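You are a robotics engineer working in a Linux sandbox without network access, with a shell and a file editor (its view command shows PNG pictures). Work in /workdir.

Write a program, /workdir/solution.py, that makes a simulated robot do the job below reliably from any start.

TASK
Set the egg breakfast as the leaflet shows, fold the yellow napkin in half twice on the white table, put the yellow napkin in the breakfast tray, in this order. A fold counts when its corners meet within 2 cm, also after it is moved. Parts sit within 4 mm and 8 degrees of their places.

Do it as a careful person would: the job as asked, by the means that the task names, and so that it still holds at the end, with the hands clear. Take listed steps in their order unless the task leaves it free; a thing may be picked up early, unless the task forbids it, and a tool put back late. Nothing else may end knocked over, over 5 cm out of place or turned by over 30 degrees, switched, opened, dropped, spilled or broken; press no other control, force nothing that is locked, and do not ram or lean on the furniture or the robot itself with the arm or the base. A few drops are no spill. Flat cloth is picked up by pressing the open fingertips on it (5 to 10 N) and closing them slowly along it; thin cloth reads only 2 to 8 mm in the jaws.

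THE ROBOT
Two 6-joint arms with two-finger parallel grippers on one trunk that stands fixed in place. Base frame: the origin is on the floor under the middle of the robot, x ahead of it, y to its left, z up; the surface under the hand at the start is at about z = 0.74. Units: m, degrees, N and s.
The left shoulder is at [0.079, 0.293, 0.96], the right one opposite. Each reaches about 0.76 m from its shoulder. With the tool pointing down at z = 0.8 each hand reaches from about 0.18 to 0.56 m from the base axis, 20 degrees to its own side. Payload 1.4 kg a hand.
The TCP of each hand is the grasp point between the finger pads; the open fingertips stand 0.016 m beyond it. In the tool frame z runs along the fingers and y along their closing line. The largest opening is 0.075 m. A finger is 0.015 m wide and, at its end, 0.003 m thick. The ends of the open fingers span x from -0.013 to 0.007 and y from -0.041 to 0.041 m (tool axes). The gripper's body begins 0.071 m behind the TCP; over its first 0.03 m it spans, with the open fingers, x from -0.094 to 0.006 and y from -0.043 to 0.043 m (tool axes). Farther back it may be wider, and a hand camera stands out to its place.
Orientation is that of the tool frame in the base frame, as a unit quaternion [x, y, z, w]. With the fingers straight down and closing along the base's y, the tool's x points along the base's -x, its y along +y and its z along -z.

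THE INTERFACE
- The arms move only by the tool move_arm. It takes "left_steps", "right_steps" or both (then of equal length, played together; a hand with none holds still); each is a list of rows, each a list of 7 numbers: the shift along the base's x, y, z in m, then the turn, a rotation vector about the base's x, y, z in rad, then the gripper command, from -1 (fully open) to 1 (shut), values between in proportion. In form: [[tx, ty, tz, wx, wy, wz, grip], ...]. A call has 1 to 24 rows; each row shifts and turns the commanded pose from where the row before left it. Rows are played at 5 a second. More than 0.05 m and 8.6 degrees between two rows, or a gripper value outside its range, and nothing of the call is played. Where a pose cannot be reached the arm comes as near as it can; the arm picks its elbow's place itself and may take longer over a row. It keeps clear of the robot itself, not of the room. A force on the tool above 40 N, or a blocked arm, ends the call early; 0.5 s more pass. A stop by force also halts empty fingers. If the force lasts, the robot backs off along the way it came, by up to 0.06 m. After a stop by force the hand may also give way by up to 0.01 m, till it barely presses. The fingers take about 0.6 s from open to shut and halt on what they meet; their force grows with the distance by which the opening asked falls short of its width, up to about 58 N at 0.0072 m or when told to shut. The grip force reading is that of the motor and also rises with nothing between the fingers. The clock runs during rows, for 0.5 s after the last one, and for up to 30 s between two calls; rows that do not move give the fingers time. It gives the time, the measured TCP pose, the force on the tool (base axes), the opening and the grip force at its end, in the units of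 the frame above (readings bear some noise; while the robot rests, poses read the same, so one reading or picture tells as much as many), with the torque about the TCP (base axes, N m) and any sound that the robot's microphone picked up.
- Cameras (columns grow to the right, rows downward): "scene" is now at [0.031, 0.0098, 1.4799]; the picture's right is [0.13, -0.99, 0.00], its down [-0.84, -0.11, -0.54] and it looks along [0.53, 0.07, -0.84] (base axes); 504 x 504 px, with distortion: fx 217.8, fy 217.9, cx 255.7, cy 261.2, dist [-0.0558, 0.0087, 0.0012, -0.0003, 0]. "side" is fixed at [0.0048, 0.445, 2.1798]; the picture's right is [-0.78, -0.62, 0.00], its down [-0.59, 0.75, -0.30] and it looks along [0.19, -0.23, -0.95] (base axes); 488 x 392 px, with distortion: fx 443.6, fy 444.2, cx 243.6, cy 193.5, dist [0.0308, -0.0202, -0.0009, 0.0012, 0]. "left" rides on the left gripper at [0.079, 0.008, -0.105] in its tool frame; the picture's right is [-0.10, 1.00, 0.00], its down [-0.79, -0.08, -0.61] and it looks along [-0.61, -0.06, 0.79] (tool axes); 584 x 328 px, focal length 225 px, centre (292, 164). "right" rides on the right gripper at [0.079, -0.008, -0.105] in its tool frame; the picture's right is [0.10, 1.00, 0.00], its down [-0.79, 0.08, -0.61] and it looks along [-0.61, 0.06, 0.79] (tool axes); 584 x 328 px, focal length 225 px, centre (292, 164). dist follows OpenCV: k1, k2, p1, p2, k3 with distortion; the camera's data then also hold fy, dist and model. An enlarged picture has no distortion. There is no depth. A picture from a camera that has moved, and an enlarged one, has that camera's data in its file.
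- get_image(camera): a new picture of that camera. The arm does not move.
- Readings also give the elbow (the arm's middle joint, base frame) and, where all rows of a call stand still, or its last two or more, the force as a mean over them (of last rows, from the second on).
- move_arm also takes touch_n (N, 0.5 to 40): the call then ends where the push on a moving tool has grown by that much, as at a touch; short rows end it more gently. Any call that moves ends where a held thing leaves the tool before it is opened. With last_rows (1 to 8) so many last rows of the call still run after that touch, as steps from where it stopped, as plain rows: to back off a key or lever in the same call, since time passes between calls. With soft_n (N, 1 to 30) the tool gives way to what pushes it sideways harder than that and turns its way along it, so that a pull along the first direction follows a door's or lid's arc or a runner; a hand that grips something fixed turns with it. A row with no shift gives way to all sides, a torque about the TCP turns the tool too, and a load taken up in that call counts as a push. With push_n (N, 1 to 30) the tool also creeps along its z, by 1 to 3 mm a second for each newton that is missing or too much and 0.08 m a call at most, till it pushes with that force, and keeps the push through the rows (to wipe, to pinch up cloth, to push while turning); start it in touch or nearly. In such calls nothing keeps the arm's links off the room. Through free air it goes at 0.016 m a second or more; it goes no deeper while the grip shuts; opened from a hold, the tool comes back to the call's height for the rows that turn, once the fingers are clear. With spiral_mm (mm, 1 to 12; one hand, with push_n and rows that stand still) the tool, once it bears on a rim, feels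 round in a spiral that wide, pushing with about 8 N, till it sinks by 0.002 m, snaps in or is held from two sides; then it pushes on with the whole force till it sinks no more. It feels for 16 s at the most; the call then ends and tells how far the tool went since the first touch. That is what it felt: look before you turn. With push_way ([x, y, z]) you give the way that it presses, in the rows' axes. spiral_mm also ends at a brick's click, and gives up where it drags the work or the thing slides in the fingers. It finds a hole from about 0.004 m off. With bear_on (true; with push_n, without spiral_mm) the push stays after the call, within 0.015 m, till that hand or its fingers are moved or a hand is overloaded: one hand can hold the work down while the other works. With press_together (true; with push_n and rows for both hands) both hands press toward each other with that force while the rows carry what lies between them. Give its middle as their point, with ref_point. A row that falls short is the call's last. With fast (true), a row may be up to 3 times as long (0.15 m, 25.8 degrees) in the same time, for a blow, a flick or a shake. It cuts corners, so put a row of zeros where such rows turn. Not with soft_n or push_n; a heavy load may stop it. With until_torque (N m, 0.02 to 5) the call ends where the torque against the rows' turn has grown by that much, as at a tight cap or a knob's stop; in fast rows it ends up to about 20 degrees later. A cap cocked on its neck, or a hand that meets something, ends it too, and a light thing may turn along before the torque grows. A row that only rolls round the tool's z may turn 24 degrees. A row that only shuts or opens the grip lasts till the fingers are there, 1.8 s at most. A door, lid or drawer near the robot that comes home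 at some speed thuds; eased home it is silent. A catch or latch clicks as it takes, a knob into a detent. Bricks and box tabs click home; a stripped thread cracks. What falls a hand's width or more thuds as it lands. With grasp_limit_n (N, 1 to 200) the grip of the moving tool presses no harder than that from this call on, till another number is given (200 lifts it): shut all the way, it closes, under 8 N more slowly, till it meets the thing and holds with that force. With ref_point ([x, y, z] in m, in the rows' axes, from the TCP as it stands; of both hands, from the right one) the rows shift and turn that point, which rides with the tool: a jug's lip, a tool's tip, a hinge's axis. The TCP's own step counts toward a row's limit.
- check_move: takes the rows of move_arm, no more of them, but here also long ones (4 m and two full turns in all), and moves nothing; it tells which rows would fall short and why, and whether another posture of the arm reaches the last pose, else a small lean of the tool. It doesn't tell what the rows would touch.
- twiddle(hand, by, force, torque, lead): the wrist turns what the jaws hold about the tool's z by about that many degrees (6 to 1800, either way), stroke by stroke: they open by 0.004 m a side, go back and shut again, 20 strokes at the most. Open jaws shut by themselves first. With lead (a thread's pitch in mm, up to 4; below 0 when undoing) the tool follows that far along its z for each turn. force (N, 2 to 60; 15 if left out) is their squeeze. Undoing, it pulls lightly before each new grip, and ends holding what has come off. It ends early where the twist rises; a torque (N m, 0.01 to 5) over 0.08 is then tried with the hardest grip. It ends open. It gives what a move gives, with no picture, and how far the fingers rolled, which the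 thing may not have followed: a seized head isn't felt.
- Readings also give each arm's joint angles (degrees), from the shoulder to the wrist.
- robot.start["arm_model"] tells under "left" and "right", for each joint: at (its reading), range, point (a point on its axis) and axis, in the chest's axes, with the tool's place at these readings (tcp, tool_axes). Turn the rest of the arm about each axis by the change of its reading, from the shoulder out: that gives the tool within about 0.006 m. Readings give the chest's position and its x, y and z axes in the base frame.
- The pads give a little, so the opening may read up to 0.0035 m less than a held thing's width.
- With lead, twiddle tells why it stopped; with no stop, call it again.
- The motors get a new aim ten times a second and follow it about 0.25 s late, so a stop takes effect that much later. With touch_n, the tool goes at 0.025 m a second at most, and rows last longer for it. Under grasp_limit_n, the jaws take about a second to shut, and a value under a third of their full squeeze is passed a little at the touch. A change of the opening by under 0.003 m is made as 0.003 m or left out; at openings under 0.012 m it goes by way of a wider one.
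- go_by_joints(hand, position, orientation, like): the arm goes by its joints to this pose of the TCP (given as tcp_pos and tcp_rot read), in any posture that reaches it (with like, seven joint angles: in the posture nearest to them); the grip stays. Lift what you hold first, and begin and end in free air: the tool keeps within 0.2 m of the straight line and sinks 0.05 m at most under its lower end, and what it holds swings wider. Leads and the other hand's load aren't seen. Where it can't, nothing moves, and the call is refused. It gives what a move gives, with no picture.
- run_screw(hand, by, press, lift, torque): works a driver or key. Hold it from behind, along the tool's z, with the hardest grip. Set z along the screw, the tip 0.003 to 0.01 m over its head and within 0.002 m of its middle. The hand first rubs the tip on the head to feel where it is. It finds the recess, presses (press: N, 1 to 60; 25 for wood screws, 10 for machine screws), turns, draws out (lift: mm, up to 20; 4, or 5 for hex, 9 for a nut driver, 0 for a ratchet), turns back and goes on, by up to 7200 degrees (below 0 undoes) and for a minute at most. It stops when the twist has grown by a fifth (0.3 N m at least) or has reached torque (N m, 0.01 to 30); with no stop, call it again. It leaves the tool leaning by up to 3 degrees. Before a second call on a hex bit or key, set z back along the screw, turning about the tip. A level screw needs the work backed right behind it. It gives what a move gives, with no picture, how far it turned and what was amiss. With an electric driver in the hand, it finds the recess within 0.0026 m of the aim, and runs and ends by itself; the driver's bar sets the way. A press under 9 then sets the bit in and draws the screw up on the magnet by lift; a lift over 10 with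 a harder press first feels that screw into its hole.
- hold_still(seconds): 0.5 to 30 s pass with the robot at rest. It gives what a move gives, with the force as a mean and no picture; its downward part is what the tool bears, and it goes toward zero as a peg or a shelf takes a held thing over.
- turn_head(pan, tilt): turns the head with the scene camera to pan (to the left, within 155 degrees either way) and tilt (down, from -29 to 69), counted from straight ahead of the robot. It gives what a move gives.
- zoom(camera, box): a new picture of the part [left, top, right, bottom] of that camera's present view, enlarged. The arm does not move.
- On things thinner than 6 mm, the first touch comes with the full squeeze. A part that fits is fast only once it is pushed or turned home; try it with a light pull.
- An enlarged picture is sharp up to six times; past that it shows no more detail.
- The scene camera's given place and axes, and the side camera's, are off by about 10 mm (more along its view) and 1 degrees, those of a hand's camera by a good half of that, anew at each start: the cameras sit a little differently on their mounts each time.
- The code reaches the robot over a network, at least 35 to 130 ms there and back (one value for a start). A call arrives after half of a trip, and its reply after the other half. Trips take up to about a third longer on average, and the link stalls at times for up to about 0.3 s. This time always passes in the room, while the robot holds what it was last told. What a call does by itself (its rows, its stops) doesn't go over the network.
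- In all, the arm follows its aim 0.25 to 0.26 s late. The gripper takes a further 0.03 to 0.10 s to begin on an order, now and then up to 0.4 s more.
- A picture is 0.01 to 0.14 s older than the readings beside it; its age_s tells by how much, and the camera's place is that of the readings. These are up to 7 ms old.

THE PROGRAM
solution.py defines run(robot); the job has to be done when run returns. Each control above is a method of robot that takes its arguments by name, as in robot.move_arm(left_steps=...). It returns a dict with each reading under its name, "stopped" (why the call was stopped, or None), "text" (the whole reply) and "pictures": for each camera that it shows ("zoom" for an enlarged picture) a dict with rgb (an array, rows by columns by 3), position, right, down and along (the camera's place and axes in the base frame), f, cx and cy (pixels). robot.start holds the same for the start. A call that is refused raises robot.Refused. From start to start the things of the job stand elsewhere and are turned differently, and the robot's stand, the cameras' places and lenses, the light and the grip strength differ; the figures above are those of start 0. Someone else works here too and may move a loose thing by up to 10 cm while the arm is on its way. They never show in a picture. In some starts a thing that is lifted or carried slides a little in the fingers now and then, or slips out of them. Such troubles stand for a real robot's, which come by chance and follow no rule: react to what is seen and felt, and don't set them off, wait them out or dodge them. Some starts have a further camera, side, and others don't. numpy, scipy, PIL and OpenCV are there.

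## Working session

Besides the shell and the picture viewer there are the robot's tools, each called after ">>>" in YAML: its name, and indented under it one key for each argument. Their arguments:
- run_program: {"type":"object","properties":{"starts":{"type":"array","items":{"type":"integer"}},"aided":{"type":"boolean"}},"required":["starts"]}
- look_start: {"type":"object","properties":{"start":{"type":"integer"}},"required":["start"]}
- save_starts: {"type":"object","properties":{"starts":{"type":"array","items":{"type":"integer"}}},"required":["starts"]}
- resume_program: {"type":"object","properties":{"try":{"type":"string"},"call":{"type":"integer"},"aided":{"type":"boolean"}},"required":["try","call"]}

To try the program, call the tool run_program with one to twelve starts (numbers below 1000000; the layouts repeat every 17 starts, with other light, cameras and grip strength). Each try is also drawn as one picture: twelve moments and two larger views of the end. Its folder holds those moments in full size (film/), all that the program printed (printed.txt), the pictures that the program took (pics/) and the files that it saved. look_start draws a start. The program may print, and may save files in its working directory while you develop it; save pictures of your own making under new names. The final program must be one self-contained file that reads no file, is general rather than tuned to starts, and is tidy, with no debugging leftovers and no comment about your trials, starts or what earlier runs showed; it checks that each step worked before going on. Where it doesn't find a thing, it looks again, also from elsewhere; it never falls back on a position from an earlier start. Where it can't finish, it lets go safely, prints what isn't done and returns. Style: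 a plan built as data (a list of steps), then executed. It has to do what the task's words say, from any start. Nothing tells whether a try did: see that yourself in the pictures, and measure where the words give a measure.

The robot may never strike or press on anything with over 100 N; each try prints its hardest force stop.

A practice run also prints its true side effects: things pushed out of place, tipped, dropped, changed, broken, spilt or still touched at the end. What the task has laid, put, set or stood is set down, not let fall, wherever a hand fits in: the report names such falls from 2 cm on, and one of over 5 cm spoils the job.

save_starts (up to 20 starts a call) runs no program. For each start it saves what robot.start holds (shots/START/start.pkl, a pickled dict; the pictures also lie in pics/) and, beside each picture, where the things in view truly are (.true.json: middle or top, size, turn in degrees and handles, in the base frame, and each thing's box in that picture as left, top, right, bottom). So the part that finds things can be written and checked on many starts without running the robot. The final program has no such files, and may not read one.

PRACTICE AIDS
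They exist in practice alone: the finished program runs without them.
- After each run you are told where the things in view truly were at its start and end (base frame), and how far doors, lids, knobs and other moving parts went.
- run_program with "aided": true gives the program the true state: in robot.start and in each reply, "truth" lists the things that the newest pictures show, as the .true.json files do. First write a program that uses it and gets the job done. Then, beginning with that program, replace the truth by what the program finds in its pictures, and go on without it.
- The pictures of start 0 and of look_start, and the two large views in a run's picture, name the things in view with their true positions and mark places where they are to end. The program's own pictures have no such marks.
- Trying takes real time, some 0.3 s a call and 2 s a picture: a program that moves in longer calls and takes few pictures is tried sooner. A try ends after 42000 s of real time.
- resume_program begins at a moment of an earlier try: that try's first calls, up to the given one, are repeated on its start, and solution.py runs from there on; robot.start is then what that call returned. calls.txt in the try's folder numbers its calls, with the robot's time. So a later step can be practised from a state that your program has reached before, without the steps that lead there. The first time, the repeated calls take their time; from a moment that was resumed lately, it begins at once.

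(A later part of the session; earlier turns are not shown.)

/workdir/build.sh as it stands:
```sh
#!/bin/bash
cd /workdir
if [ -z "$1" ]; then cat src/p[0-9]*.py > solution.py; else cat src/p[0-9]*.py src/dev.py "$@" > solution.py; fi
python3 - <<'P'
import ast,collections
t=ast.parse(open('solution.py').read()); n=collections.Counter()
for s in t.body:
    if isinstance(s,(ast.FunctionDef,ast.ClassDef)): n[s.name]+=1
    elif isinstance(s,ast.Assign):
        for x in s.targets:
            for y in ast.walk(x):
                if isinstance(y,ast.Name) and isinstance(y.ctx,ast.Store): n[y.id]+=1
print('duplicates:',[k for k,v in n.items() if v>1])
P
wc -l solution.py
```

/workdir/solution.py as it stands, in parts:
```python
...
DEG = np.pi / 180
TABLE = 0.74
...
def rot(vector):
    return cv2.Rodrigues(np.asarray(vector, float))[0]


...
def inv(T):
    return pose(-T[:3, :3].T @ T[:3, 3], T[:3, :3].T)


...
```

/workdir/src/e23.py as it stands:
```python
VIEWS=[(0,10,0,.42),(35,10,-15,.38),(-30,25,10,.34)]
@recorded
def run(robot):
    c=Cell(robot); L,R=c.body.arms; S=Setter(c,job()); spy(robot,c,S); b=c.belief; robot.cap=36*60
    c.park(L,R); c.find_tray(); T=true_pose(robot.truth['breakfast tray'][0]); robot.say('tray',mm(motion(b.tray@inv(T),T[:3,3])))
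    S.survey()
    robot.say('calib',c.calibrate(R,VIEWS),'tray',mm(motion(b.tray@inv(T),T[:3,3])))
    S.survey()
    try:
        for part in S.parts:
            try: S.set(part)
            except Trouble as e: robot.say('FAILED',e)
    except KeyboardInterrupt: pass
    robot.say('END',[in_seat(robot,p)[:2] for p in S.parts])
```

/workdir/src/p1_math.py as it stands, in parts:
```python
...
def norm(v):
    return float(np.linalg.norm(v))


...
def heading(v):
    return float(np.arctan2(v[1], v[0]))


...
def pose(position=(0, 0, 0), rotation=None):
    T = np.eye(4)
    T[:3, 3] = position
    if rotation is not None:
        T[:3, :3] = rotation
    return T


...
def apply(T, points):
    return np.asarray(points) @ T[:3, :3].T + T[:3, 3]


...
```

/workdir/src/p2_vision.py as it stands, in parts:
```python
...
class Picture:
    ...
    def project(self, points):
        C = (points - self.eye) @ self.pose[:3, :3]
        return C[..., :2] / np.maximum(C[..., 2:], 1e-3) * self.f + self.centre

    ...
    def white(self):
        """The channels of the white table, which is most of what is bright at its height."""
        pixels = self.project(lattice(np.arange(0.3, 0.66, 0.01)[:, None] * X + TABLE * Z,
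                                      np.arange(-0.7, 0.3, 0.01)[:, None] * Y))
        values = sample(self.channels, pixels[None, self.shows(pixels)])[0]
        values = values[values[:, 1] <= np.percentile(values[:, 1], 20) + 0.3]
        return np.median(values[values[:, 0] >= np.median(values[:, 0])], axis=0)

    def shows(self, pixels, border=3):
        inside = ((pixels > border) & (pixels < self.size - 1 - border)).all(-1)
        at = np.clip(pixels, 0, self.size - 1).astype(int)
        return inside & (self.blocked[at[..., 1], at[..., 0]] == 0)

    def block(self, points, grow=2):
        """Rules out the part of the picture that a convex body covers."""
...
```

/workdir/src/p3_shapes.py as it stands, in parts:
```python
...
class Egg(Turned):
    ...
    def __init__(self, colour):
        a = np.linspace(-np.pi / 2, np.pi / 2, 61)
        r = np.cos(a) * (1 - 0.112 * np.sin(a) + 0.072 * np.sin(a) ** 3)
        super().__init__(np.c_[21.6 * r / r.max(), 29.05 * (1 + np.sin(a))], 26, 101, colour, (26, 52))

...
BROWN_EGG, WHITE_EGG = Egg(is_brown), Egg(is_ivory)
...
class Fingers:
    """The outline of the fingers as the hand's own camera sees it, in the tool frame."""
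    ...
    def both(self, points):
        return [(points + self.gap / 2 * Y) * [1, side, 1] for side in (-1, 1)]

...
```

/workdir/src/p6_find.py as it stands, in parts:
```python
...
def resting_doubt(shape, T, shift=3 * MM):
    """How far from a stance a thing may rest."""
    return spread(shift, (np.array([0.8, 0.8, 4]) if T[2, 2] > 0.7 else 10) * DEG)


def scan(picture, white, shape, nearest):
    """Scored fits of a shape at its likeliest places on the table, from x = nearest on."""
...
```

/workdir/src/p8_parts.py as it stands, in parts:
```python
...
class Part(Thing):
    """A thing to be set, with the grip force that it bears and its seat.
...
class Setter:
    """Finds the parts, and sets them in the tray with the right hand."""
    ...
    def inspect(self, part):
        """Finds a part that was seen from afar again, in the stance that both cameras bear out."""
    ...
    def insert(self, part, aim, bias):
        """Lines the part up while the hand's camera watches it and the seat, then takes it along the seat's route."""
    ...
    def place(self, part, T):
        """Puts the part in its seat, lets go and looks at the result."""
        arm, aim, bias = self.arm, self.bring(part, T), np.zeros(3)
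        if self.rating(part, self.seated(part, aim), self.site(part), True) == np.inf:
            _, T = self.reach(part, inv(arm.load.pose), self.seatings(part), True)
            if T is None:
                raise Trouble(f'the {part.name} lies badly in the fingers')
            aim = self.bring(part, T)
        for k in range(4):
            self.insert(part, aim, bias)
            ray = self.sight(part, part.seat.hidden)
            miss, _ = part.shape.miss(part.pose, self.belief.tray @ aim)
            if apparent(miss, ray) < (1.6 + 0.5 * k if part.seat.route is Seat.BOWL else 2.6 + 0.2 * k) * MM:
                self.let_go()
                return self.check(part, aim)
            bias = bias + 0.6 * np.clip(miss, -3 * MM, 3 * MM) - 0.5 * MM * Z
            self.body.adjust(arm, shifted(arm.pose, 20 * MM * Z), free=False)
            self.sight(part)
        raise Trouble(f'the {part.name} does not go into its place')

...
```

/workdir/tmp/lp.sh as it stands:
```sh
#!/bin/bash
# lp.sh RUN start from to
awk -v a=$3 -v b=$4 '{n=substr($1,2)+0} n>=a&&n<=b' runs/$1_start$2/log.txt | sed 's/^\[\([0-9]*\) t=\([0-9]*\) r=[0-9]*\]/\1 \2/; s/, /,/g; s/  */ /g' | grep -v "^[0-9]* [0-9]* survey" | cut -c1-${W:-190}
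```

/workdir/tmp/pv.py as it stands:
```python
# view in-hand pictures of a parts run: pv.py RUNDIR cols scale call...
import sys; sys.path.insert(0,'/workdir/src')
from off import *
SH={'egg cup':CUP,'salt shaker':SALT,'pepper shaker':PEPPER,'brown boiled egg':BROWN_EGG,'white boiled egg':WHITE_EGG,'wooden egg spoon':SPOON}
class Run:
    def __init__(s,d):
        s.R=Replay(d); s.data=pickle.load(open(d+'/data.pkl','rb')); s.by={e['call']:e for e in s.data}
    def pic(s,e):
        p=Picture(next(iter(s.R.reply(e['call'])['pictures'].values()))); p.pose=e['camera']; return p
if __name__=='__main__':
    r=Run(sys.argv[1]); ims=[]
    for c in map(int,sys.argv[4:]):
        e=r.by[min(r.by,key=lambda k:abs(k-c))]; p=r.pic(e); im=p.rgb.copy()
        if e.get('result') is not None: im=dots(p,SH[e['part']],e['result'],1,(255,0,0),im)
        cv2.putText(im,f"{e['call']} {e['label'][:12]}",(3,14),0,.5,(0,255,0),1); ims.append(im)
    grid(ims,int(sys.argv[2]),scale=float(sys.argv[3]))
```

```bash
cd /workdir && sed -i 's/26, 101, colour/26, 88, colour/' src/p3_shapes.py && sed -i 's/if T\[2, 2\] > 0.7 else 10) \* DEG/if T[2, 2] > 0.7 else 12) * DEG/' src/p6_find.py && cat > tmp/ti.py <<'E'
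import sys; sys.path.insert(0,'/workdir/tmp'); sys.path.insert(0,'/workdir/src')
from pv import *
def true_pose(t): return pose([t['centre'][0],t['centre'][1],TABLE],rot(t['yaw']*DEG*Z))
for s in map(int,sys.argv[1:]):
    r=Run(f'runs/025_start{s}'); views=[]; out=[]
    for k,e in enumerate(r.data):
        if e['label']=='survey' and not e['hand']: views=(views+[e])[-2:]
        if e['label'].startswith('inspect'):
            name=e['label'][8:]; sh=SH[name]; pic=r.pic(e); C=e['tray']@inv(true_pose(e['truth']['breakfast tray'][0]))
            t=min(e['truth'][name],key=lambda t:norm(pic.project(apply(C,t['centre']))-pic.size/2)); m=apply(C,t['centre'])
            if not pic.shows(pic.project(m),30): continue
            if t['tilt']<5 and sh not in (BROWN_EGG,WHITE_EGG) and k%3: continue
            S=Setter.__new__(Setter); S.views=[r.pic(v) for v in views]; S.views[0].pose=S.views[1].pose; p=Part(name,sh,1,None); S.parts=[p]
            F=[f for q in S.views for f in scan(q,q.white(),sh,.2) if norm(apply(f.pose,sh.middle)-m)<.03]
            if not F: out.append(name[:5]+' lost'); continue
            p.pose=max(F,key=lambda f:f.score).pose; t0=np.arccos(p.pose[2,2])/DEG
            fg=Fingers(e['gap'])
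            for q in fg.both(fg.HULL)+fg.both(fg.ROOT): pic.block(apply(e['tool'],q),4*pic.f/225)
            S.close_up=lambda *a:pic
            try: S.inspect(p); out.append(f"{name[:5]} {t['tilt']}/{t['yaw']}: {t0:.0f}>{np.arccos(p.pose[2,2])/DEG:.0f}/{heading(p.pose[:3,2])/DEG:.0f} e{norm(p.middle-m)*1e3:.0f}" if t['tilt']>5 or p.pose[2,2]<.99 or t0>9 else f"{name[:5]} ok e{norm(p.middle-m)*1e3:.0f}")
            except Trouble: out.append(f"{name[:5]} {t['tilt']} FAIL")
    print(s,' | '.join(out),flush=True)
E
(python3 tmp/ti.py 68 69 70 72 76 77 > tmp/o0.txt 2>&1 & python3 tmp/ti.py 78 79 81 82 83 84 > tmp/o1.txt 2>&1; wait); cat tmp/o0.txt tmp/o1.txt
```

```text
68 salt  ok e4 | brown ok e6 | brown ok e2 | brown ok e2 | white ok e3 | woode ok e6
69 brown ok e5 | white ok e8
70 salt  ok e2 | brown ok e5 | white ok e3
72 egg c 0/22.0: 85>1/-32 e16 | egg c 84/-4.0: 84>83/76 e16 | egg c 14/13.0: 1>3/117 e11 | salt  ok e4 | brown ok e9 | brown ok e10 | brown ok e10 | white ok e9
76 egg c lost | salt  ok e3 | brown 76/29.0: 87>86/-80 e6 | brown 90/80.0: 0>91/-9 e3 | white ok e2
77 brown ok e9 | brown ok e2
78 brown ok e4 | brown 91/112.0: 94>95/21 e3 | white ok e3
79 egg c ok e15 | egg c ok e15
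81 egg c ok e5
82 egg c ok e18 | brown 100/53.0: 0>94/148 e11 | brown 100/53.0: 0>98/147 e4 | brown 100/53.0: 0>93/149 e9 | white ok e7 | woode ok e6
83 salt  ok e2 | brown ok e9 | brown ok e5
84 salt  ok e2 | brown ok e12 | brown ok e5 | white ok e3 | woode ok e4
```

```bash
cd /workdir && ./build.sh src/x_parts.py src/e23.py
```

```text
duplicates: []
1827 solution.py
```

>>> run_program:
  starts: [85,87,88,89,91,93,94,95,98,99,100,101]
  aided: true

```text
start 85: the program ran to its end; ended at 564 s after 464 calls; force stops 0; side effects: none; picture: runs/026_start85/film.png
truly, at the start (base frame, m): breakfast tray middle [0.46, -0.02, 0.751], turned -96.0 degrees; egg cup middle [0.412, -0.222, 0.765], turned -91.0 degrees; brown boiled egg middle [0.511, -0.377, 0.768], turned -163.0 degrees; egg cup middle [0.43, -0.411, 0.761], turned 118.0 degrees; white boiled egg middle [0.487, -0.224, 0.776], turned -91.0 degrees; salt shaker middle [0.562, -0.225, 0.772], turned -91.0 degrees; pepper shaker middle [0.561, -0.293, 0.772], turned -91.0 degrees; wooden egg spoon middle [0.331, -0.256, 0.756], turned -91.0 degrees; yellow napkin middle [0.44, 0.291, 0.742], its own corners [[0.619, 0.115, 0.74], [0.62, 0.469, 0.74], [0.26, 0.465, 0.74], [0.259, 0.116, 0.74]], 100% lying open; white table top [0.596, -0.19, 0.74], turned 90.0 degrees; breakfast tray top [0.403, -0.014, 0.746], turned -96.0 degrees; egg cup tray middle [0.436, -0.257, 0.748], turned -91.0 degrees
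truly, at the end (base frame, m): breakfast tray middle [0.455, -0.023, 0.751], turned -96.0 degrees; egg cup middle [0.598, 0.045, 0.767], turned -68.0 degrees; brown boiled egg middle [0.599, 0.046, 0.801], turned -112.0 degrees; egg cup middle [0.579, -0.121, 0.767], turned 161.0 degrees; white boiled egg middle [0.579, -0.121, 0.8], turned -65.0 degrees; salt shaker middle [0.591, -0.012, 0.774], turned -66.0 degrees; pepper shaker middle [0.585, -0.065, 0.774], turned -48.0 degrees; wooden egg spoon middle [0.329, -0.259, 0.756], turned -88.0 degrees; yellow napkin middle [0.439, 0.29, 0.741], its own corners [[0.616, 0.109, 0.74], [0.62, 0.468, 0.74], [0.26, 0.467, 0.74], [0.258, 0.115, 0.74]], 100% lying open; white table top [0.596, -0.19, 0.74], turned 90.0 degrees; breakfast tray top [0.398, -0.017, 0.746], turned -96.0 degrees; egg cup tray middle [0.435, -0.255, 0.748], turned -90.0 degrees

start 87: the program ran to its end; ended at 484 s after 397 calls; force stops 0; side effects: none; picture: runs/026_start87/film.png
truly, at the start (base frame, m): breakfast tray middle [0.522, -0.155, 0.751], turned -84.0 degrees; egg cup middle [0.528, -0.554, 0.761], turned 168.0 degrees; brown boiled egg middle [0.538, -0.445, 0.776], turned -94.0 degrees; egg cup middle [0.465, -0.41, 0.765], turned 130.0 degrees; white boiled egg middle [0.542, -0.377, 0.776], turned -94.0 degrees; salt shaker middle [0.617, -0.382, 0.772], turned -94.0 degrees; pepper shaker middle [0.613, -0.45, 0.772], turned -94.0 degrees; wooden egg spoon middle [0.385, -0.401, 0.756], turned -94.0 degrees; yellow napkin middle [0.515, 0.129, 0.742], its own corners [[0.693, -0.049, 0.74], [0.696, 0.305, 0.74], [0.336, 0.304, 0.74], [0.333, -0.045, 0.74]], 100% lying open; white table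 top [0.646, -0.34, 0.74], turned 90.0 degrees; breakfast tray top [0.465, -0.162, 0.746], turned -84.0 degrees; egg cup tray middle [0.49, -0.407, 0.748], turned -94.0 degrees
truly, at the end (base frame, m): breakfast tray middle [0.503, -0.159, 0.751], turned -86.0 degrees; egg cup middle [0.629, -0.065, 0.768], turned -146.0 degrees; brown boiled egg middle [0.63, -0.065, 0.802], turned -44.0 degrees; egg cup middle [0.644, -0.232, 0.767], turned 159.0 degrees; white boiled egg middle [0.643, -0.232, 0.801], turned -63.0 degrees; salt shaker middle [0.634, -0.122, 0.774], turned -50.0 degrees; pepper shaker middle [0.638, -0.175, 0.774], turned -50.0 degrees; wooden egg spoon middle [0.385, -0.402, 0.756], turned -94.0 degrees; yellow napkin middle [0.514, 0.129, 0.741], its own corners [[0.689, -0.053, 0.74], [0.696, 0.305, 0.74], [0.336, 0.305, 0.74], [0.33, -0.044, 0.74]], 100% lying open; white table top [0.646, -0.34, 0.74], turned 90.0 degrees; breakfast tray top [0.445, -0.163, 0.746], turned -86.0 degrees; leaflet middle [0.84, -0.128, 0.873], turned -85.0 degrees; egg cup tray middle [0.489, -0.409, 0.748], turned -94.0 degrees

start 88: the program ran to its end; ended at 538 s after 413 calls; force stops 0; side effects: none; picture: runs/026_start88/film.png
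truly, at the start (base frame, m): breakfast tray middle [0.502, -0.083, 0.751], turned -82.0 degrees; egg cup middle [0.483, -0.276, 0.765], turned -90.0 degrees; brown boiled egg middle [0.47, -0.344, 0.772], turned -161.0 degrees; egg cup middle [0.489, -0.45, 0.761], turned -88.0 degrees; white boiled egg middle [0.558, -0.276, 0.776], turned -90.0 degrees; salt shaker middle [0.633, -0.276, 0.772], turned -90.0 degrees; pepper shaker middle [0.633, -0.344, 0.772], turned -90.0 degrees; wooden egg spoon middle [0.403, -0.311, 0.756], turned -90.0 degrees; yellow napkin middle [0.484, 0.279, 0.742], its own corners [[0.669, 0.109, 0.74], [0.657, 0.463, 0.74], [0.298, 0.447, 0.74], [0.309, 0.098, 0.74]], 100% lying open; white table top [0.646, -0.24, 0.74], turned 90.0 degrees; breakfast tray top [0.445, -0.091, 0.746], turned -82.0 degrees; egg cup tray middle [0.508, -0.31, 0.748], turned -90.0 degrees
truly, at the end (base frame, m): breakfast tray middle [0.492, -0.087, 0.751], turned -83.0 degrees; egg cup middle [0.636, -0.153, 0.767], turned -84.0 degrees; brown boiled egg middle [0.46, -0.343, 0.772], turned -153.0 degrees; egg cup middle [0.614, 0.013, 0.767], turned -46.0 degrees; white boiled egg middle [0.558, -0.276, 0.776], turned -90.0 degrees; salt shaker middle [0.622, -0.043, 0.774], turned -50.0 degrees; pepper shaker middle [0.628, -0.097, 0.774], turned -101.0 degrees; wooden egg spoon middle [0.403, -0.31, 0.756], turned -90.0 degrees; yellow napkin middle [0.484, 0.279, 0.742], its own corners [[0.669, 0.109, 0.74], [0.657, 0.463, 0.74], [0.298, 0.447, 0.74], [0.309, 0.098, 0.74]], 100% lying open; white table top [0.646, -0.24, 0.74], turned 90.0 degrees; breakfast tray top [0.435, -0.094, 0.746], turned -83.0 degrees; egg cup tray middle [0.508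, -0.31, 0.748], turned -90.0 degrees

start 89: the program ran to its end; ended at 563 s after 372 calls; force stops 0; side effects: none; picture: runs/026_start89/film.png
truly, at the start (base frame, m): breakfast tray middle [0.393, -0.063, 0.751], turned -92.0 degrees; egg cup middle [0.384, -0.296, 0.765], turned 29.0 degrees; brown boiled egg middle [0.45, -0.438, 0.768], turned 110.0 degrees; egg cup middle [0.37, -0.423, 0.761], turned -35.0 degrees; white boiled egg middle [0.461, -0.27, 0.776], turned -89.0 degrees; salt shaker middle [0.536, -0.268, 0.772], turned -89.0 degrees; pepper shaker middle [0.537, -0.336, 0.772], turned -89.0 degrees; wooden egg spoon middle [0.306, -0.308, 0.756], turned -89.0 degrees; yellow napkin middle [0.409, 0.259, 0.742], its own corners [[0.607, 0.104, 0.74], [0.567, 0.456, 0.74], [0.21, 0.412, 0.74], [0.249, 0.064, 0.74]], 100% lying open; white table top [0.546, -0.24, 0.74], turned 90.0 degrees; breakfast tray top [0.336, -0.061, 0.746], turned -92.0 degrees; egg cup tray middle [0.411, -0.305, 0.748], turned -89.0 degrees
truly, at the end (base frame, m): breakfast tray middle [0.387, -0.066, 0.751], turned -92.0 degrees; egg cup middle [0.517, -0.155, 0.767], turned 38.0 degrees; brown boiled egg middle [0.524, 0.012, 0.8], turned 159.0 degrees; egg cup middle [0.524, 0.012, 0.767], turned 22.0 degrees; white boiled egg middle [0.461, -0.27, 0.776], turned -88.0 degrees; salt shaker middle [0.522, -0.045, 0.774], turned -56.0 degrees; pepper shaker middle [0.519, -0.099, 0.774], turned -27.0 degrees; wooden egg spoon middle [0.306, -0.308, 0.756], turned -88.0 degrees; yellow napkin middle [0.409, 0.259, 0.742], its own corners [[0.607, 0.104, 0.74], [0.567, 0.456, 0.74], [0.21, 0.412, 0.74], [0.249, 0.064, 0.74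]], 100% lying open; white table top [0.546, -0.24, 0.74], turned 90.0 degrees; breakfast tray top [0.33, -0.064, 0.746], turned -92.0 degrees; leaflet middle [0.76, -0.092, 0.873], turned -96.0 degrees; egg cup tray middle [0.411, -0.305, 0.748], turned -88.0 degrees

start 91: the program ran to its end; ended at 620 s after 446 calls; force stops 0; side effects: none; picture: runs/026_start91/film.png
truly, at the start (base frame, m): breakfast tray middle [0.467, -0.162, 0.751], turned -89.0 degrees; egg cup middle [0.482, -0.537, 0.761], turned -26.0 degrees; brown boiled egg middle [0.508, -0.444, 0.776], turned -90.0 degrees; egg cup middle [0.407, -0.39, 0.765], turned 98.0 degrees; white boiled egg middle [0.407, -0.529, 0.768], turned 108.0 degrees; salt shaker middle [0.583, -0.376, 0.772], turned -90.0 degrees; pepper shaker middle [0.583, -0.444, 0.772], turned -90.0 degrees; wooden egg spoon middle [0.353, -0.41, 0.756], turned -90.0 degrees; yellow napkin middle [0.442, 0.173, 0.742], its own corners [[0.633, 0.011, 0.74], [0.608, 0.363, 0.74], [0.25, 0.334, 0.74], [0.274, -0.014, 0.74]], 100% lying open; white table top [0.596, -0.34, 0.74], turned 90.0 degrees; breakfast tray top [0.409, -0.162, 0.746], turned -89.0 degrees; egg cup tray middle [0.458, -0.41, 0.748], turned -90.0 degrees
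truly, at the end (base frame, m): breakfast tray middle [0.461, -0.159, 0.751], turned -89.0 degrees; egg cup middle [0.593, -0.074, 0.767], turned 21.0 degrees; brown boiled egg middle [0.594, -0.074, 0.8], turned -46.0 degrees; egg cup middle [0.596, -0.242, 0.771], turned 118.0 degrees; white boiled egg middle [0.447, -0.527, 0.765], turned 57.0 degrees; salt shaker middle [0.594, -0.131, 0.774], turned -29.0 degrees; pepper shaker middle [0.595, -0.184, 0.774], turned -21.0 degrees; wooden egg spoon middle [0.259, -0.592, 0.756], turned -85.0 degrees; yellow napkin middle [0.442, 0.173, 0.742], its own corners [[0.633, 0.011, 0.74], [0.608, 0.363, 0.74], [0.25, 0.334, 0.74], [0.274, -0.014, 0.74]], 100% lying open; white table top [0.596, -0.34, 0.74], turned 90.0 degrees; breakfast tray top [0.404, -0.16, 0.746], turned -89.0 degrees; egg cup tray middle [0.362, -0.584, 0.748], turned -85.0 degrees

start 93: the program ran to its end; ended at 505 s after 385 calls; force stops 0; side effects: none; picture: runs/026_start93/film.png
truly, at the start (base frame, m): breakfast tray middle [0.491, -0.028, 0.751], turned -94.0 degrees; egg cup middle [0.415, -0.246, 0.765], turned -81.0 degrees; brown boiled egg middle [0.512, -0.378, 0.763], turned 29.0 degrees; egg cup middle [0.426, -0.313, 0.765], turned -81.0 degrees; white boiled egg middle [0.49, -0.235, 0.776], turned -81.0 degrees; salt shaker middle [0.564, -0.223, 0.772], turned -81.0 degrees; pepper shaker middle [0.574, -0.291, 0.772], turned -81.0 degrees; wooden egg spoon middle [0.342, -0.292, 0.756], turned -81.0 degrees; yellow napkin middle [0.48, 0.325, 0.742], its own corners [[0.667, 0.157, 0.74], [0.652, 0.51, 0.74], [0.292, 0.491, 0.74], [0.307, 0.142, 0.74]], 100% lying open; white table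 top [0.596, -0.19, 0.74], turned 90.0 degrees; breakfast tray top [0.434, -0.025, 0.746], turned -94.0 degrees; egg cup tray middle [0.445, -0.276, 0.748], turned -81.0 degrees
truly, at the end (base frame, m): breakfast tray middle [0.471, -0.034, 0.751], turned -97.0 degrees; egg cup middle [0.614, 0.034, 0.767], turned -22.0 degrees; brown boiled egg middle [0.516, -0.388, 0.761], turned -7.0 degrees; egg cup middle [0.595, -0.132, 0.767], turned -71.0 degrees; white boiled egg middle [0.49, -0.235, 0.776], turned -81.0 degrees; salt shaker middle [0.607, -0.023, 0.774], turned -57.0 degrees; pepper shaker middle [0.6, -0.076, 0.774], turned -49.0 degrees; wooden egg spoon middle [0.342, -0.292, 0.756], turned -81.0 degrees; yellow napkin middle [0.48, 0.325, 0.742], its own corners [[0.667, 0.157, 0.74], [0.652, 0.51, 0.74], [0.292, 0.491, 0.74], [0.307, 0.142, 0.74]], 100% lying open; white table top [0.596, -0.19, 0.74], turned 90.0 degrees; breakfast tray top [0.414, -0.027, 0.746], turned -97.0 degrees; egg cup tray middle [0.445, -0.276, 0.748], turned -81.0 degrees

start 94: the program ran to its end; ended at 538 s after 413 calls; force stops 0; side effects: none; picture: runs/026_start94/film.png
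truly, at the start (base frame, m): breakfast tray middle [0.526, -0.123, 0.751], turned -92.0 degrees; egg cup middle [0.513, -0.317, 0.765], turned -172.0 degrees; brown boiled egg middle [0.451, -0.481, 0.768], turned -64.0 degrees; egg cup middle [0.496, -0.393, 0.765], turned -89.0 degrees; white boiled egg middle [0.549, -0.484, 0.768], turned -4.0 degrees; salt shaker middle [0.645, -0.323, 0.772], turned -89.0 degrees; pepper shaker middle [0.646, -0.391, 0.772], turned -89.0 degrees; wooden egg spoon middle [0.416, -0.36, 0.756], turned -89.0 degrees; yellow napkin middle [0.529, 0.217, 0.742], its own corners [[0.695, 0.029, 0.74], [0.72, 0.382, 0.74], [0.361, 0.403, 0.74], [0.336, 0.055, 0.74]], 100% lying open; white table top [0.646, -0.29, 0.74], turned 90.0 degrees; breakfast tray top [0.469, -0.121, 0.746], turned -92.0 degrees; egg cup tray middle [0.521, -0.359, 0.748], turned -89.0 degrees
truly, at the end (base frame, m): breakfast tray middle [0.515, -0.126, 0.751], turned -93.0 degrees; egg cup middle [0.644, -0.216, 0.767], turned -162.0 degrees; brown boiled egg middle [0.447, -0.482, 0.768], turned -63.0 degrees; egg cup middle [0.652, -0.049, 0.767], turned -49.0 degrees; white boiled egg middle [0.549, -0.484, 0.768], turned -4.0 degrees; salt shaker middle [0.65, -0.105, 0.774], turned -65.0 degrees; pepper shaker middle [0.647, -0.16, 0.774], turned -22.0 degrees; wooden egg spoon middle [0.416, -0.36, 0.756], turned -89.0 degrees; yellow napkin middle [0.529, 0.217, 0.742], its own corners [[0.695, 0.029, 0.74], [0.72, 0.382, 0.74], [0.361, 0.403, 0.74], [0.336, 0.055, 0.74]], 100% lying open; white table top [0.646, -0.29, 0.74], turned 90.0 degrees; breakfast tray top [0.458, -0.123, 0.746], turned -93.0 degrees; egg cup tray middle [0.521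, -0.359, 0.748], turned -89.0 degrees

start 95: the program ran to its end; ended at 552 s after 404 calls; force stops 0; side effects: none; picture: runs/026_start95/film.png
truly, at the start (base frame, m): breakfast tray middle [0.525, -0.217, 0.751], turned -93.0 degrees; egg cup middle [0.482, -0.416, 0.765], turned -89.0 degrees; brown boiled egg middle [0.56, -0.587, 0.768], turned 35.0 degrees; egg cup middle [0.452, -0.602, 0.761], turned 121.0 degrees; white boiled egg middle [0.512, -0.475, 0.772], turned -4.0 degrees; salt shaker middle [0.632, -0.412, 0.772], turned -89.0 degrees; pepper shaker middle [0.634, -0.48, 0.772], turned -89.0 degrees; wooden egg spoon middle [0.403, -0.453, 0.756], turned -89.0 degrees; yellow napkin middle [0.523, 0.123, 0.742], its own corners [[0.702, -0.053, 0.74], [0.703, 0.3, 0.74], [0.343, 0.298, 0.74], [0.341, -0.052, 0.74]], 100% lying open; white table top [0.646, -0.39, 0.74], turned 90.0 degrees; breakfast tray top [0.467, -0.214, 0.746], turned -93.0 degrees; egg cup tray middle [0.508, -0.45, 0.748], turned -89.0 degrees
truly, at the end (base frame, m): breakfast tray middle [0.499, -0.222, 0.751], turned -93.0 degrees; egg cup middle [0.627, -0.314, 0.767], turned -70.0 degrees; brown boiled egg middle [0.637, -0.147, 0.8], turned 73.0 degrees; egg cup middle [0.637, -0.146, 0.767], turned 163.0 degrees; white boiled egg middle [0.524, -0.475, 0.768], turned 6.0 degrees; salt shaker middle [0.633, -0.203, 0.774], turned -44.0 degrees; pepper shaker middle [0.63, -0.257, 0.774], turned -18.0 degrees; wooden egg spoon middle [0.403, -0.453, 0.756], turned -89.0 degrees; yellow napkin middle [0.523, 0.123, 0.742], its own corners [[0.702, -0.053, 0.74], [0.703, 0.3, 0.74], [0.343, 0.298, 0.74], [0.341, -0.052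, 0.74]], 100% lying open; white table top [0.646, -0.39, 0.74], turned 90.0 degrees; breakfast tray top [0.441, -0.219, 0.746], turned -93.0 degrees; egg cup tray middle [0.508, -0.45, 0.748], turned -89.0 degrees; leaflet middle [0.853, -0.271, 0.873], turned -85.0 degrees

start 98: the program ran to its end; ended at 536 s after 456 calls; force stops 0; side effects: none; picture: runs/026_start98/film.png
truly, at the start (base frame, m): breakfast tray middle [0.41, -0.108, 0.751], turned 92.0 degrees; egg cup middle [0.356, -0.319, 0.765], turned -115.0 degrees; brown boiled egg middle [0.384, -0.514, 0.768], turned 157.0 degrees; egg cup middle [0.456, -0.465, 0.761], turned 6.0 degrees; white boiled egg middle [0.454, -0.322, 0.776], turned -92.0 degrees; salt shaker middle [0.529, -0.324, 0.772], turned -92.0 degrees; pepper shaker middle [0.527, -0.392, 0.772], turned -92.0 degrees; wooden egg spoon middle [0.298, -0.351, 0.756], turned -92.0 degrees; yellow napkin middle [0.421, 0.199, 0.742], its own corners [[0.6, 0.023, 0.74], [0.601, 0.376, 0.74], [0.24, 0.373, 0.74], [0.24, 0.024, 0.74]], 100% lying open; white table top [0.546, -0.29, 0.74], turned 90.0 degrees; breakfast tray top [0.467, -0.106, 0.746], turned 92.0 degrees; egg cup tray middle [0.403, -0.354, 0.748], turned -92.0 degrees
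truly, at the end (base frame, m): breakfast tray middle [0.408, -0.109, 0.751], turned 92.0 degrees; egg cup middle [0.27, -0.032, 0.767], turned -57.0 degrees; brown boiled egg middle [0.278, -0.197, 0.801], turned 177.0 degrees; egg cup middle [0.277, -0.199, 0.767], turned 111.0 degrees; white boiled egg middle [0.271, -0.029, 0.802], turned -5.0 degrees; salt shaker middle [0.275, -0.142, 0.774], turned -26.0 degrees; pepper shaker middle [0.273, -0.089, 0.774], turned -20.0 degrees; wooden egg spoon middle [0.297, -0.354, 0.756], turned -92.0 degrees; yellow napkin middle [0.421, 0.199, 0.742], its own corners [[0.6, 0.023, 0.74], [0.601, 0.376, 0.74], [0.24, 0.373, 0.74], [0.24, 0.024, 0.74]], 100% lying open; white table top [0.546, -0.29, 0.74], turned 90.0 degrees; breakfast tray top [0.465, -0.107, 0.746], turned 92.0 degrees; egg cup tray middle [0.402, -0.355, 0.748], turned -92.0 degrees

start 99: the program ran to its end; ended at 547 s after 432 calls; force stops 0; side effects: none; picture: runs/026_start99/film.png
truly, at the start (base frame, m): breakfast tray middle [0.477, -0.071, 0.751], turned 92.0 degrees; egg cup middle [0.405, -0.352, 0.765], turned 90.0 degrees; brown boiled egg middle [0.398, -0.307, 0.765], turned 53.0 degrees; egg cup middle [0.5, -0.441, 0.761], turned 12.0 degrees; white boiled egg middle [0.428, -0.456, 0.768], turned -26.0 degrees; salt shaker middle [0.583, -0.276, 0.772], turned -90.0 degrees; pepper shaker middle [0.583, -0.344, 0.772], turned -90.0 degrees; wooden egg spoon middle [0.353, -0.311, 0.756], turned -90.0 degrees; yellow napkin middle [0.471, 0.249, 0.742], its own corners [[0.65, 0.073, 0.74], [0.651, 0.426, 0.74], [0.29, 0.423, 0.74], [0.29, 0.074, 0.74]], 100% lying open; white table top [0.596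, -0.24, 0.74], turned 90.0 degrees; breakfast tray top [0.535, -0.069, 0.746], turned 92.0 degrees; egg cup tray middle [0.458, -0.31, 0.748], turned -90.0 degrees
truly, at the end (base frame, m): breakfast tray middle [0.475, -0.072, 0.751], turned 92.0 degrees; egg cup middle [0.338, 0.008, 0.767], turned -178.0 degrees; brown boiled egg middle [0.398, -0.304, 0.765], turned 51.0 degrees; egg cup middle [0.344, -0.159, 0.767], turned 56.0 degrees; white boiled egg middle [0.428, -0.456, 0.768], turned -26.0 degrees; salt shaker middle [0.34, -0.103, 0.774], turned -41.0 degrees; pepper shaker middle [0.339, -0.05, 0.774], turned -33.0 degrees; wooden egg spoon middle [0.328, -0.298, 0.751], turned -93.0 degrees; yellow napkin middle [0.471, 0.249, 0.742], its own corners [[0.65, 0.073, 0.74], [0.651, 0.426, 0.74], [0.29, 0.423, 0.74], [0.29, 0.074, 0.74]], 100% lying open; white table top [0.596, -0.24, 0.74], turned 90.0 degrees; breakfast tray top [0.532, -0.07, 0.746], turned 92.0 degrees; egg cup tray middle [0.458, -0.309, 0.748], turned -90.0 degrees

start 100: the program ran to its end; ended at 533 s after 476 calls; force stops 0; side effects: none; picture: runs/026_start100/film.png
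truly, at the start (base frame, m): breakfast tray middle [0.404, -0.137, 0.751], turned -93.0 degrees; egg cup middle [0.366, -0.323, 0.765], turned -89.0 degrees; brown boiled egg middle [0.453, -0.458, 0.768], turned -81.0 degrees; egg cup middle [0.364, -0.451, 0.761], turned -74.0 degrees; white boiled egg middle [0.441, -0.322, 0.776], turned -89.0 degrees; salt shaker middle [0.516, -0.32, 0.772], turned -89.0 degrees; pepper shaker middle [0.517, -0.388, 0.772], turned -89.0 degrees; wooden egg spoon middle [0.286, -0.358, 0.756], turned -89.0 degrees; yellow napkin middle [0.408, 0.222, 0.742], its own corners [[0.581, 0.04, 0.74], [0.593, 0.393, 0.74], [0.234, 0.402, 0.74], [0.221, 0.053, 0.74]], 100% lying open; white table top [0.546, -0.29, 0.74], turned 90.0 degrees; breakfast tray top [0.347, -0.134, 0.746], turned -93.0 degrees; egg cup tray middle [0.391, -0.356, 0.748], turned -89.0 degrees
truly, at the end (base frame, m): breakfast tray middle [0.401, -0.138, 0.751], turned -93.0 degrees; egg cup middle [0.529, -0.229, 0.767], turned -80.0 degrees; brown boiled egg middle [0.539, -0.062, 0.8], turned -27.0 degrees; egg cup middle [0.539, -0.062, 0.767], turned -27.0 degrees; white boiled egg middle [0.532, -0.228, 0.802], turned -67.0 degrees; salt shaker middle [0.535, -0.118, 0.774], turned -45.0 degrees; pepper shaker middle [0.532, -0.172, 0.774], turned -29.0 degrees; wooden egg spoon middle [0.286, -0.358, 0.756], turned -89.0 degrees; yellow napkin middle [0.408, 0.222, 0.742], its own corners [[0.581, 0.04, 0.74], [0.593, 0.393, 0.74], [0.234, 0.402, 0.74], [0.221, 0.053, 0.74]], 100% lying open; white table top [0.546, -0.29, 0.74], turned 90.0 degrees; breakfast tray top [0.343, -0.135, 0.746], turned -93.0 degrees; egg cup tray middle [0.391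, -0.356, 0.748], turned -89.0 degrees; leaflet middle [0.766, -0.073, 0.873], turned -91.0 degrees

start 101: the program ran to its end; ended at 320 s after 231 calls; force stops 0; side effects: none; picture: runs/026_start101/film.png
truly, at the start (base frame, m): breakfast tray middle [0.495, -0.242, 0.751], turned -92.0 degrees; egg cup middle [0.439, -0.506, 0.765], turned 89.0 degrees; brown boiled egg middle [0.508, -0.494, 0.776], turned -90.0 degrees; egg cup middle [0.478, -0.614, 0.761], turned 131.0 degrees; white boiled egg middle [0.508, -0.426, 0.776], turned -90.0 degrees; salt shaker middle [0.583, -0.426, 0.772], turned -90.0 degrees; pepper shaker middle [0.583, -0.494, 0.772], turned -90.0 degrees; wooden egg spoon middle [0.353, -0.461, 0.756], turned -90.0 degrees; yellow napkin middle [0.473, 0.112, 0.742], its own corners [[0.623, -0.089, 0.74], [0.678, 0.26, 0.74], [0.321, 0.312, 0.74], [0.267, -0.033, 0.74]], 100% lying open; white table top [0.596, -0.39, 0.74], turned 90.0 degrees; breakfast tray top [0.437, -0.24, 0.746], turned -92.0 degrees; egg cup tray middle [0.458, -0.46, 0.748], turned -90.0 degrees
truly, at the end (base frame, m): breakfast tray middle [0.487, -0.244, 0.751], turned -93.0 degrees; egg cup middle [0.617, -0.333, 0.767], turned 103.0 degrees; brown boiled egg middle [0.624, -0.166, 0.801], turned -55.0 degrees; egg cup middle [0.624, -0.166, 0.767], turned 179.0 degrees; white boiled egg middle [0.617, -0.333, 0.801], turned -93.0 degrees; salt shaker middle [0.622, -0.223, 0.774], turned -35.0 degrees; pepper shaker middle [0.619, -0.277, 0.774], turned -26.0 degrees; wooden egg spoon middle [0.565, -0.245, 0.759], turned -93.0 degrees; yellow napkin middle [0.473, 0.112, 0.742], its own corners [[0.623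, -0.089, 0.74], [0.678, 0.26, 0.74], [0.321, 0.312, 0.74], [0.267, -0.033, 0.74]], 100% lying open; white table top [0.596, -0.39, 0.74], turned 90.0 degrees; breakfast tray top [0.43, -0.241, 0.746], turned -93.0 degrees; leaflet middle [0.807, -0.169, 0.873], turned -88.0 degrees; egg cup tray middle [0.458, -0.46, 0.748], turned -90.0 degrees
```

```bash
cd /workdir; for d in runs/026_*; do echo -n "${d#*start}: "; grep -E "RESULT|TROUBLE|FAILED" $d/log.txt | sed 's/^\[[0-9]* t=//; s/ r=[0-9]*\]//; s/ tray \[.*//; s/RESULT //; s/ boiled egg//; s/ shaker//; s/egg cup/cup/; s/wooden egg //; s/TROUBLE the/!/; s/ does not go into its place/ nogo/; s/, /,/g; s/ (\[.*//; s/ \[[^]]*\]//' | tr '\n' '|' | cut -c1-520; echo; done
```

```text
100: 89 cup True 0 68|145 cup True 0 16|175 salt True 0 48|207 pepper True 0 64|225 TROUBLE a move was stopped: stopped in row 7 (right hand): the held thing left the tool; the commanded pose is now the measured one|294 brown False 20 56|338 brown True 8 65|381 white False 17 26|418 white False 16 26|463 ! white nogo|533 white False 28 26|

101: 84 cup True 0 -88|90 ! cup is not where it was seen|163 cup True 0 -164|195 salt True 0 57|227 pepper True 0 67|258 brown True 2 38|284 white True 1 0|319 spoon True 0 0|

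85: 81 cup True 0 26|112 cup True 0 -99|140 salt True 0 31|172 pepper True 0 48|201 ! right arm cannot reach there|276 brown False 15 -23|301 brown True 10 -16|345 ! white nogo|388 ! right arm cannot reach there|446 ! right arm cannot reach there|500 white True 4 31|553 ! spoon nogo|

87: 80 cup True 0 -60|110 cup True 0 -120|144 salt True 0 36|205 ! pepper nogo|237 ! pepper is not where it was seen|303 pepper True 0 36|342 brown True 7 41|390 ! white nogo|433 ! right arm cannot reach there|484 white True 3 23|

88: 60 TROUBLE a move was stopped: stopped in row 7 (right hand): the held thing left the tool; the commanded pose is now the measured one|108 cup True 0 33|137 cup True 0 -2|197 ! salt nogo|254 salt True 0 33|319 pepper True 0 -18|337 TROUBLE a move was stopped: stopped in row 7 (right hand): the held thing left the tool; the commanded pose is now the measured one|390 ! right arm cannot reach there|458 ! brown nogo|525 ! brown nogo|

89: 83 cup True 0 112|113 cup True 0 131|144 salt True 0 37|174 pepper True 0 65|203 ! right arm cannot reach there|257 ! right arm cannot reach there|338 ! brown nogo|396 ! right arm cannot reach there|449 ! right arm cannot reach there|503 ! right arm cannot reach there|563 brown True 1 -109|

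91: 55 ! cup is not where it was seen|102 cup True 0 112|131 cup True 0 -150|162 salt True 0 60|217 ! pepper nogo|272 pepper True 0 65|309 ! right arm cannot reach there|359 ! right arm cannot reach there|412 brown True 9 42|442 ! right arm cannot reach there|492 ! right arm cannot reach there|524 ! white is not where it should be|607 ! white nogo|

93: 114 cup True 0 73|187 ! cup nogo|283 cup True 0 26|312 salt True 0 39|370 ! pepper nogo|425 pepper True 0 48|490 ! brown nogo|

94: 106 cup True 0 42|137 cup True 0 -70|177 salt True 0 28|223 pepper True 0 71|252 ! right arm cannot reach there|316 ! right arm cannot reach there|382 ! right arm cannot reach there|446 ! right arm cannot reach there|524 ! brown nogo|

95: 86 cup True 0 -103|118 cup True 0 24|174 ! salt nogo|276 ! salt nogo|357 salt True 0 50|412 pepper True 0 75|457 brown True 2 165|480 ! right arm cannot reach there|538 ! right arm cannot reach there|

98: 89 cup True 0 18|123 cup True 0 -147|153 salt True 0 -118|185 pepper True 0 -112|193 ! brown is not where it was seen|247 brown False 22 87|278 brown True 24 84|325 white False 26 -118|366 ! white nogo|438 white False 10 -106|467 white True 32 -97|520 ! spoon nogo|

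99: 77 cup True 0 -34|109 cup True 0 91|142 salt True 0 -133|174 pepper True 0 -125|228 ! brown nogo|306 ! brown nogo|384 ! brown nogo|458 ! brown nogo|533 ! brown nogo|
```

```bash
cd /workdir && W=175 tmp/lp.sh 026 94 0 150 | sed 's/held\[/h[/'
```

```text
4 7 tray [-7.2 17.8 0. 0. 0. 17.2]
12 35 calib 3 tray [ 1.2 9.3 0. 0. 0. 15.6]
15 40 == egg cup
18 59 inspect [0.77,0.77,0.36,0.28] err[10.6,-5.1,4.7] tilt 1/0 
20 62 follow [0.78,0.78] err[10.9,-6.6,4.9] tilt 1/0 tool[9.2,-0.9,15.9]
22 64 follow [0.75,0.76] err[10.5,-6.9,5.0] tilt 1/0 tool[0.2,0.9,8.1]
23 66 picked gap 45.6 tilt 46 q [-12,29,130,-26,-2,4] place q [24,68,53,11,0,3] 
27 72 sight [0.73,0.73] T0.59 err[-0.2,1.3,-0.2] tilt 6/7 off[-11.7,2.2,21.2] 6d h[0.4,-0.3,7.9] true[-10.7,-1.0,21.2]
30 74 sight [0.73,0.74] T0.56 err[-1.3,2.8,0.5] tilt 8/8 off[-0.3,6.7,7.0] 8d h[-0.4,-0.1,8.3] true[2.2,1.4,6.2]
33 76 sight [0.73,0.74] T0.56 err[-0.8,2.0,0.3] tilt 7/8 off[0.6,1.8,9.7] 7d h[0.3,-0.2,7.2] true[2.4,-2.6,9.2]
36 77 sight [0.73,0.73] T0.58 err[-0.9,1.7,-0.2] tilt 7/8 off[-1.6,0.4,10.2] 7d h[0.4,-0.2,7.0] true[0.4,-3.6,10.2]
39 79 sight [0.72,0.72] T0.55 err[0.0,1.5,-0.4] tilt 8/10 off[-4.1,7.5,19.1] 8d h[0.6,-0.3,6.7] true[-2.8,3.3,19.2]
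42 83 sight [0.62,0.71] T0.43 err[-1.5,-3.8,0.4] tilt 1/4 off[-0.4,-4.9,1.7] 1d h[0.4,-0.3,6.9] true[1.3,-1.6,1.2] IN
45 86 sight [0.6,0.68] T0.61 err[-0.9,0.4,0.2] tilt 2/5 off[-1.0,2.4,20.4] 2d h[0.3,-0.4,6.6] true[0.2,1.4,20.2]
48 88 sight [0.62,0.71] T0.55 err[-0.9,1.1,-0.4] tilt 7/10 off[-1.8,4.9,14.1] 7d h[0.3,-0.4,6.5] true[0.2,1.4,14.2]
51 92 sight [0.45,0.7] T0.43 err[-0.5,-4.1,0.7] tilt 2/3 off[-0.4,-4.0,1.9] 2d h[0.6,-0.3,6.4] true[0.3,-0.6,1.2] IN
54 94 sight [0.62,0.73] T0.63 err[0.0,1.3,-0.5] tilt 2/3 off[0.1,0.1,18.7] 2d h[0.5,-0.3,6.3] true[0.3,-1.6,19.2]
57 96 sight [0.6,0.7] T0.55 err[-0.4,0.9,-0.4] tilt 6/10 off[-1.1,3.4,14.0] 6d h[0.3,-0.4,6.1] true[0.3,0.4,14.2]
60 101 sight [0.46,0.71] T0.45 err[-0.7,-3.3,0.5] tilt 2/3 off[-0.8,-2.5,1.7] 2d h[0.6,-0.3,6.2] true[0.3,0.4,1.2] IN
64 106 check [0.84] T0.62 err[0.1,0.5,-0.3] tilt 1/0 
64 106 RESULT egg cup True [-0.8,1.3,0.2] 0 42 tray [0.525,-0.124]
64 106 == egg cup
68 113 inspect [0.76,0.78,0.42,0.3] err[3.1,5.0,1.4] tilt 1/0 
70 116 follow [0.8] err[3.1,4.4,1.7] tilt 1/0 tool[1.0,0.8,17.4]
72 118 follow [0.77,0.77] err[3.3,4.4,1.8] tilt 1/0 tool[0.0,-1.4,8.2]
73 120 picked gap 45.6 tilt 35 q [-3,31,116,-5,3,-2] place q [8,59,64,19,3,-1] 
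76 124 sight [0.71,0.68] T0.62 err[-0.1,1.8,-0.3] tilt 5/7 off[0.1,-3.1,19.1] 5d h[2.5,-0.3,8.0] true[0.6,-6.8,19.2]
79 126 sight [0.61,0.62] T0.63 err[-0.3,2.5,-0.3] tilt 9/10 off[-2.7,10.8,23.2] 9d h[2.4,-0.2,8.0] true[-1.8,5.2,23.2]
82 127 sight [0.66,0.66] T0.65 err[-0.1,1.5,-0.5] tilt 9/10 off[0.7,7.9,16.0] 9d h[2.8,-0.3,7.3] true[1.3,3.3,16.2]
85 132 sight [0.52,0.63] T0.59 err[-1.5,2.7,-0.4] tilt 1/1 off[0.0,0.6,-0.1] 1d h[2.6,-0.4,7.9] true[1.4,-1.7,0.2] IN
89 137 check [0.87] T0.66 err[-1.3,1.5,0.2] tilt 1/0 
89 137 RESULT egg cup True [1.4,-1.7,0.2] 0 -70 tray [0.524,-0.123]
89 137 == salt shaker
93 143 inspect [0.61,0.61,0.29,0.23] err[-1.9,0.9,0.2] tilt 1/0 
95 146 follow [0.58,0.59] err[-0.1,1.8,-0.4] tilt 1/0 tool[2.7,-2.1,20.0]
97 147 follow [0.59,0.6] err[-0.4,1.1,-0.2] tilt 2/0 tool[0.9,-1.0,7.2]
98 149 picked gap 31.2 tilt 42 q [-3,51,84,0,2,1] place q [17,61,62,12,5,-2] 
101 154 sight [0.74,0.74] T0.62 err[-2.2,1.7,-1.5] tilt 7/6 off[-3.0,-0.8,19.3] 7d h[1.2,-0.2,6.4] true[0.5,-5.6,20.7]
104 156 sight [0.71,0.67] T0.60 err[-2.5,1.7,-0.9] tilt 8/6 off[-2.5,3.5,11.0] 8d h[1.1,-0.1,6.4] true[1.4,-1.6,11.7]
107 157 sight [0.71,0.71] T0.60 err[-2.1,1.5,-0.9] tilt 8/7 off[-1.0,6.6,13.0] 8d h[1.1,-0.1,6.5] true[2.3,1.4,13.7]
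110 162 sight [0.68,0.84] T0.50 err[-1.3,-4.6,-2.1] tilt 9/2 off[2.3,-7.8,-0.1] 9d h[3.0,-0.4,7.6] true[1.3,0.4,1.7] IN
113 164 sight [0.64,0.68] T0.60 err[-1.9,-0.4,-1.0] tilt 9/2 off[1.6,-4.4,20.9] 9d h[0.5,-0.2,6.3] true[1.3,-0.6,21.7]
116 167 sight [0.59,0.48] T0.57 err[-2.2,1.6,-1.2] tilt 8/14 off[-1.7,5.5,13.8] 8d h[0.3,-0.1,7.8] true[2.3,0.4,14.7]
119 171 sight [0.85] T0.59 err[-1.3,-1.0,-3.1] tilt 2/5 off[1.7,-3.2,-1.4] 2d h[3.0,-0.4,7.3] true[2.4,-1.6,1.7] IN
123 177 check [0.74] T0.67 err[-0.5,-1.7,-0.6] tilt 0/0 
123 177 RESULT salt shaker True [1.3,0.4,0.7] 0 28 tray [0.52,-0.124]
123 177 == pepper shaker
127 183 inspect [0.69,0.69,0.24,0.36] err[-1.0,2.3,-1.3] tilt 1/0 
129 186 follow [0.7,0.7] err[-0.1,2.4,-0.6] tilt 1/0 tool[-2.4,-0.8,17.2]
131 187 follow [0.7,0.7] err[-0.6,2.1,-0.5] tilt 1/0 tool[1.3,-0.7,7.4]
132 189 picked gap 31.2 tilt 42 q [-10,53,80,2,3,0] place q [7,67,49,33,32,-42] 
135 195 sight [0.9] T0.74 err[-2.0,1.4,-0.1] tilt 8/7 off[0.1,4.2,23.8] 8d h[1.2,-0.4,7.5] true[3.4,-0.7,23.7]
138 196 sight [0.8] T0.75 err[-2.0,1.0,0.2] tilt 8/7 off[-0.7,4.9,15.1] 8d h[1.0,-0.4,7.7] true[2.3,0.3,14.7]
141 201 sight [0.8] T0.75 err[4.3,-6.2,2.7] tilt 1/2 off[3.6,-6.7,4.3] 1d h[1.1,-0.2,7.6] true[-1.0,-0.3,1.7] IN
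144 202 sight [0.73,0.58] T0.70 err[-0.1,0.0,0.2] tilt 1/3 off[-0.9,-1.8,17.9] 1d h[1.2,-0.5,7.5] true[-0.9,-1.3,17.7]
147 205 sight [0.71,0.71] T0.71 err[0.3,0.6,-0.4] tilt 8/7 off[-2.9,5.8,15.5] 8d h[1.1,-0.4,7.7] true[-2.1,1.7,15.7]
150 209 sight [0.81] T0.59 err[-1.7,-2.3,0.4] tilt 0/2 off[-1.6,-2.6,2.0] 0d h[1.1,-0.3,7.6] true[0.0,-0.2,1.7] IN
```

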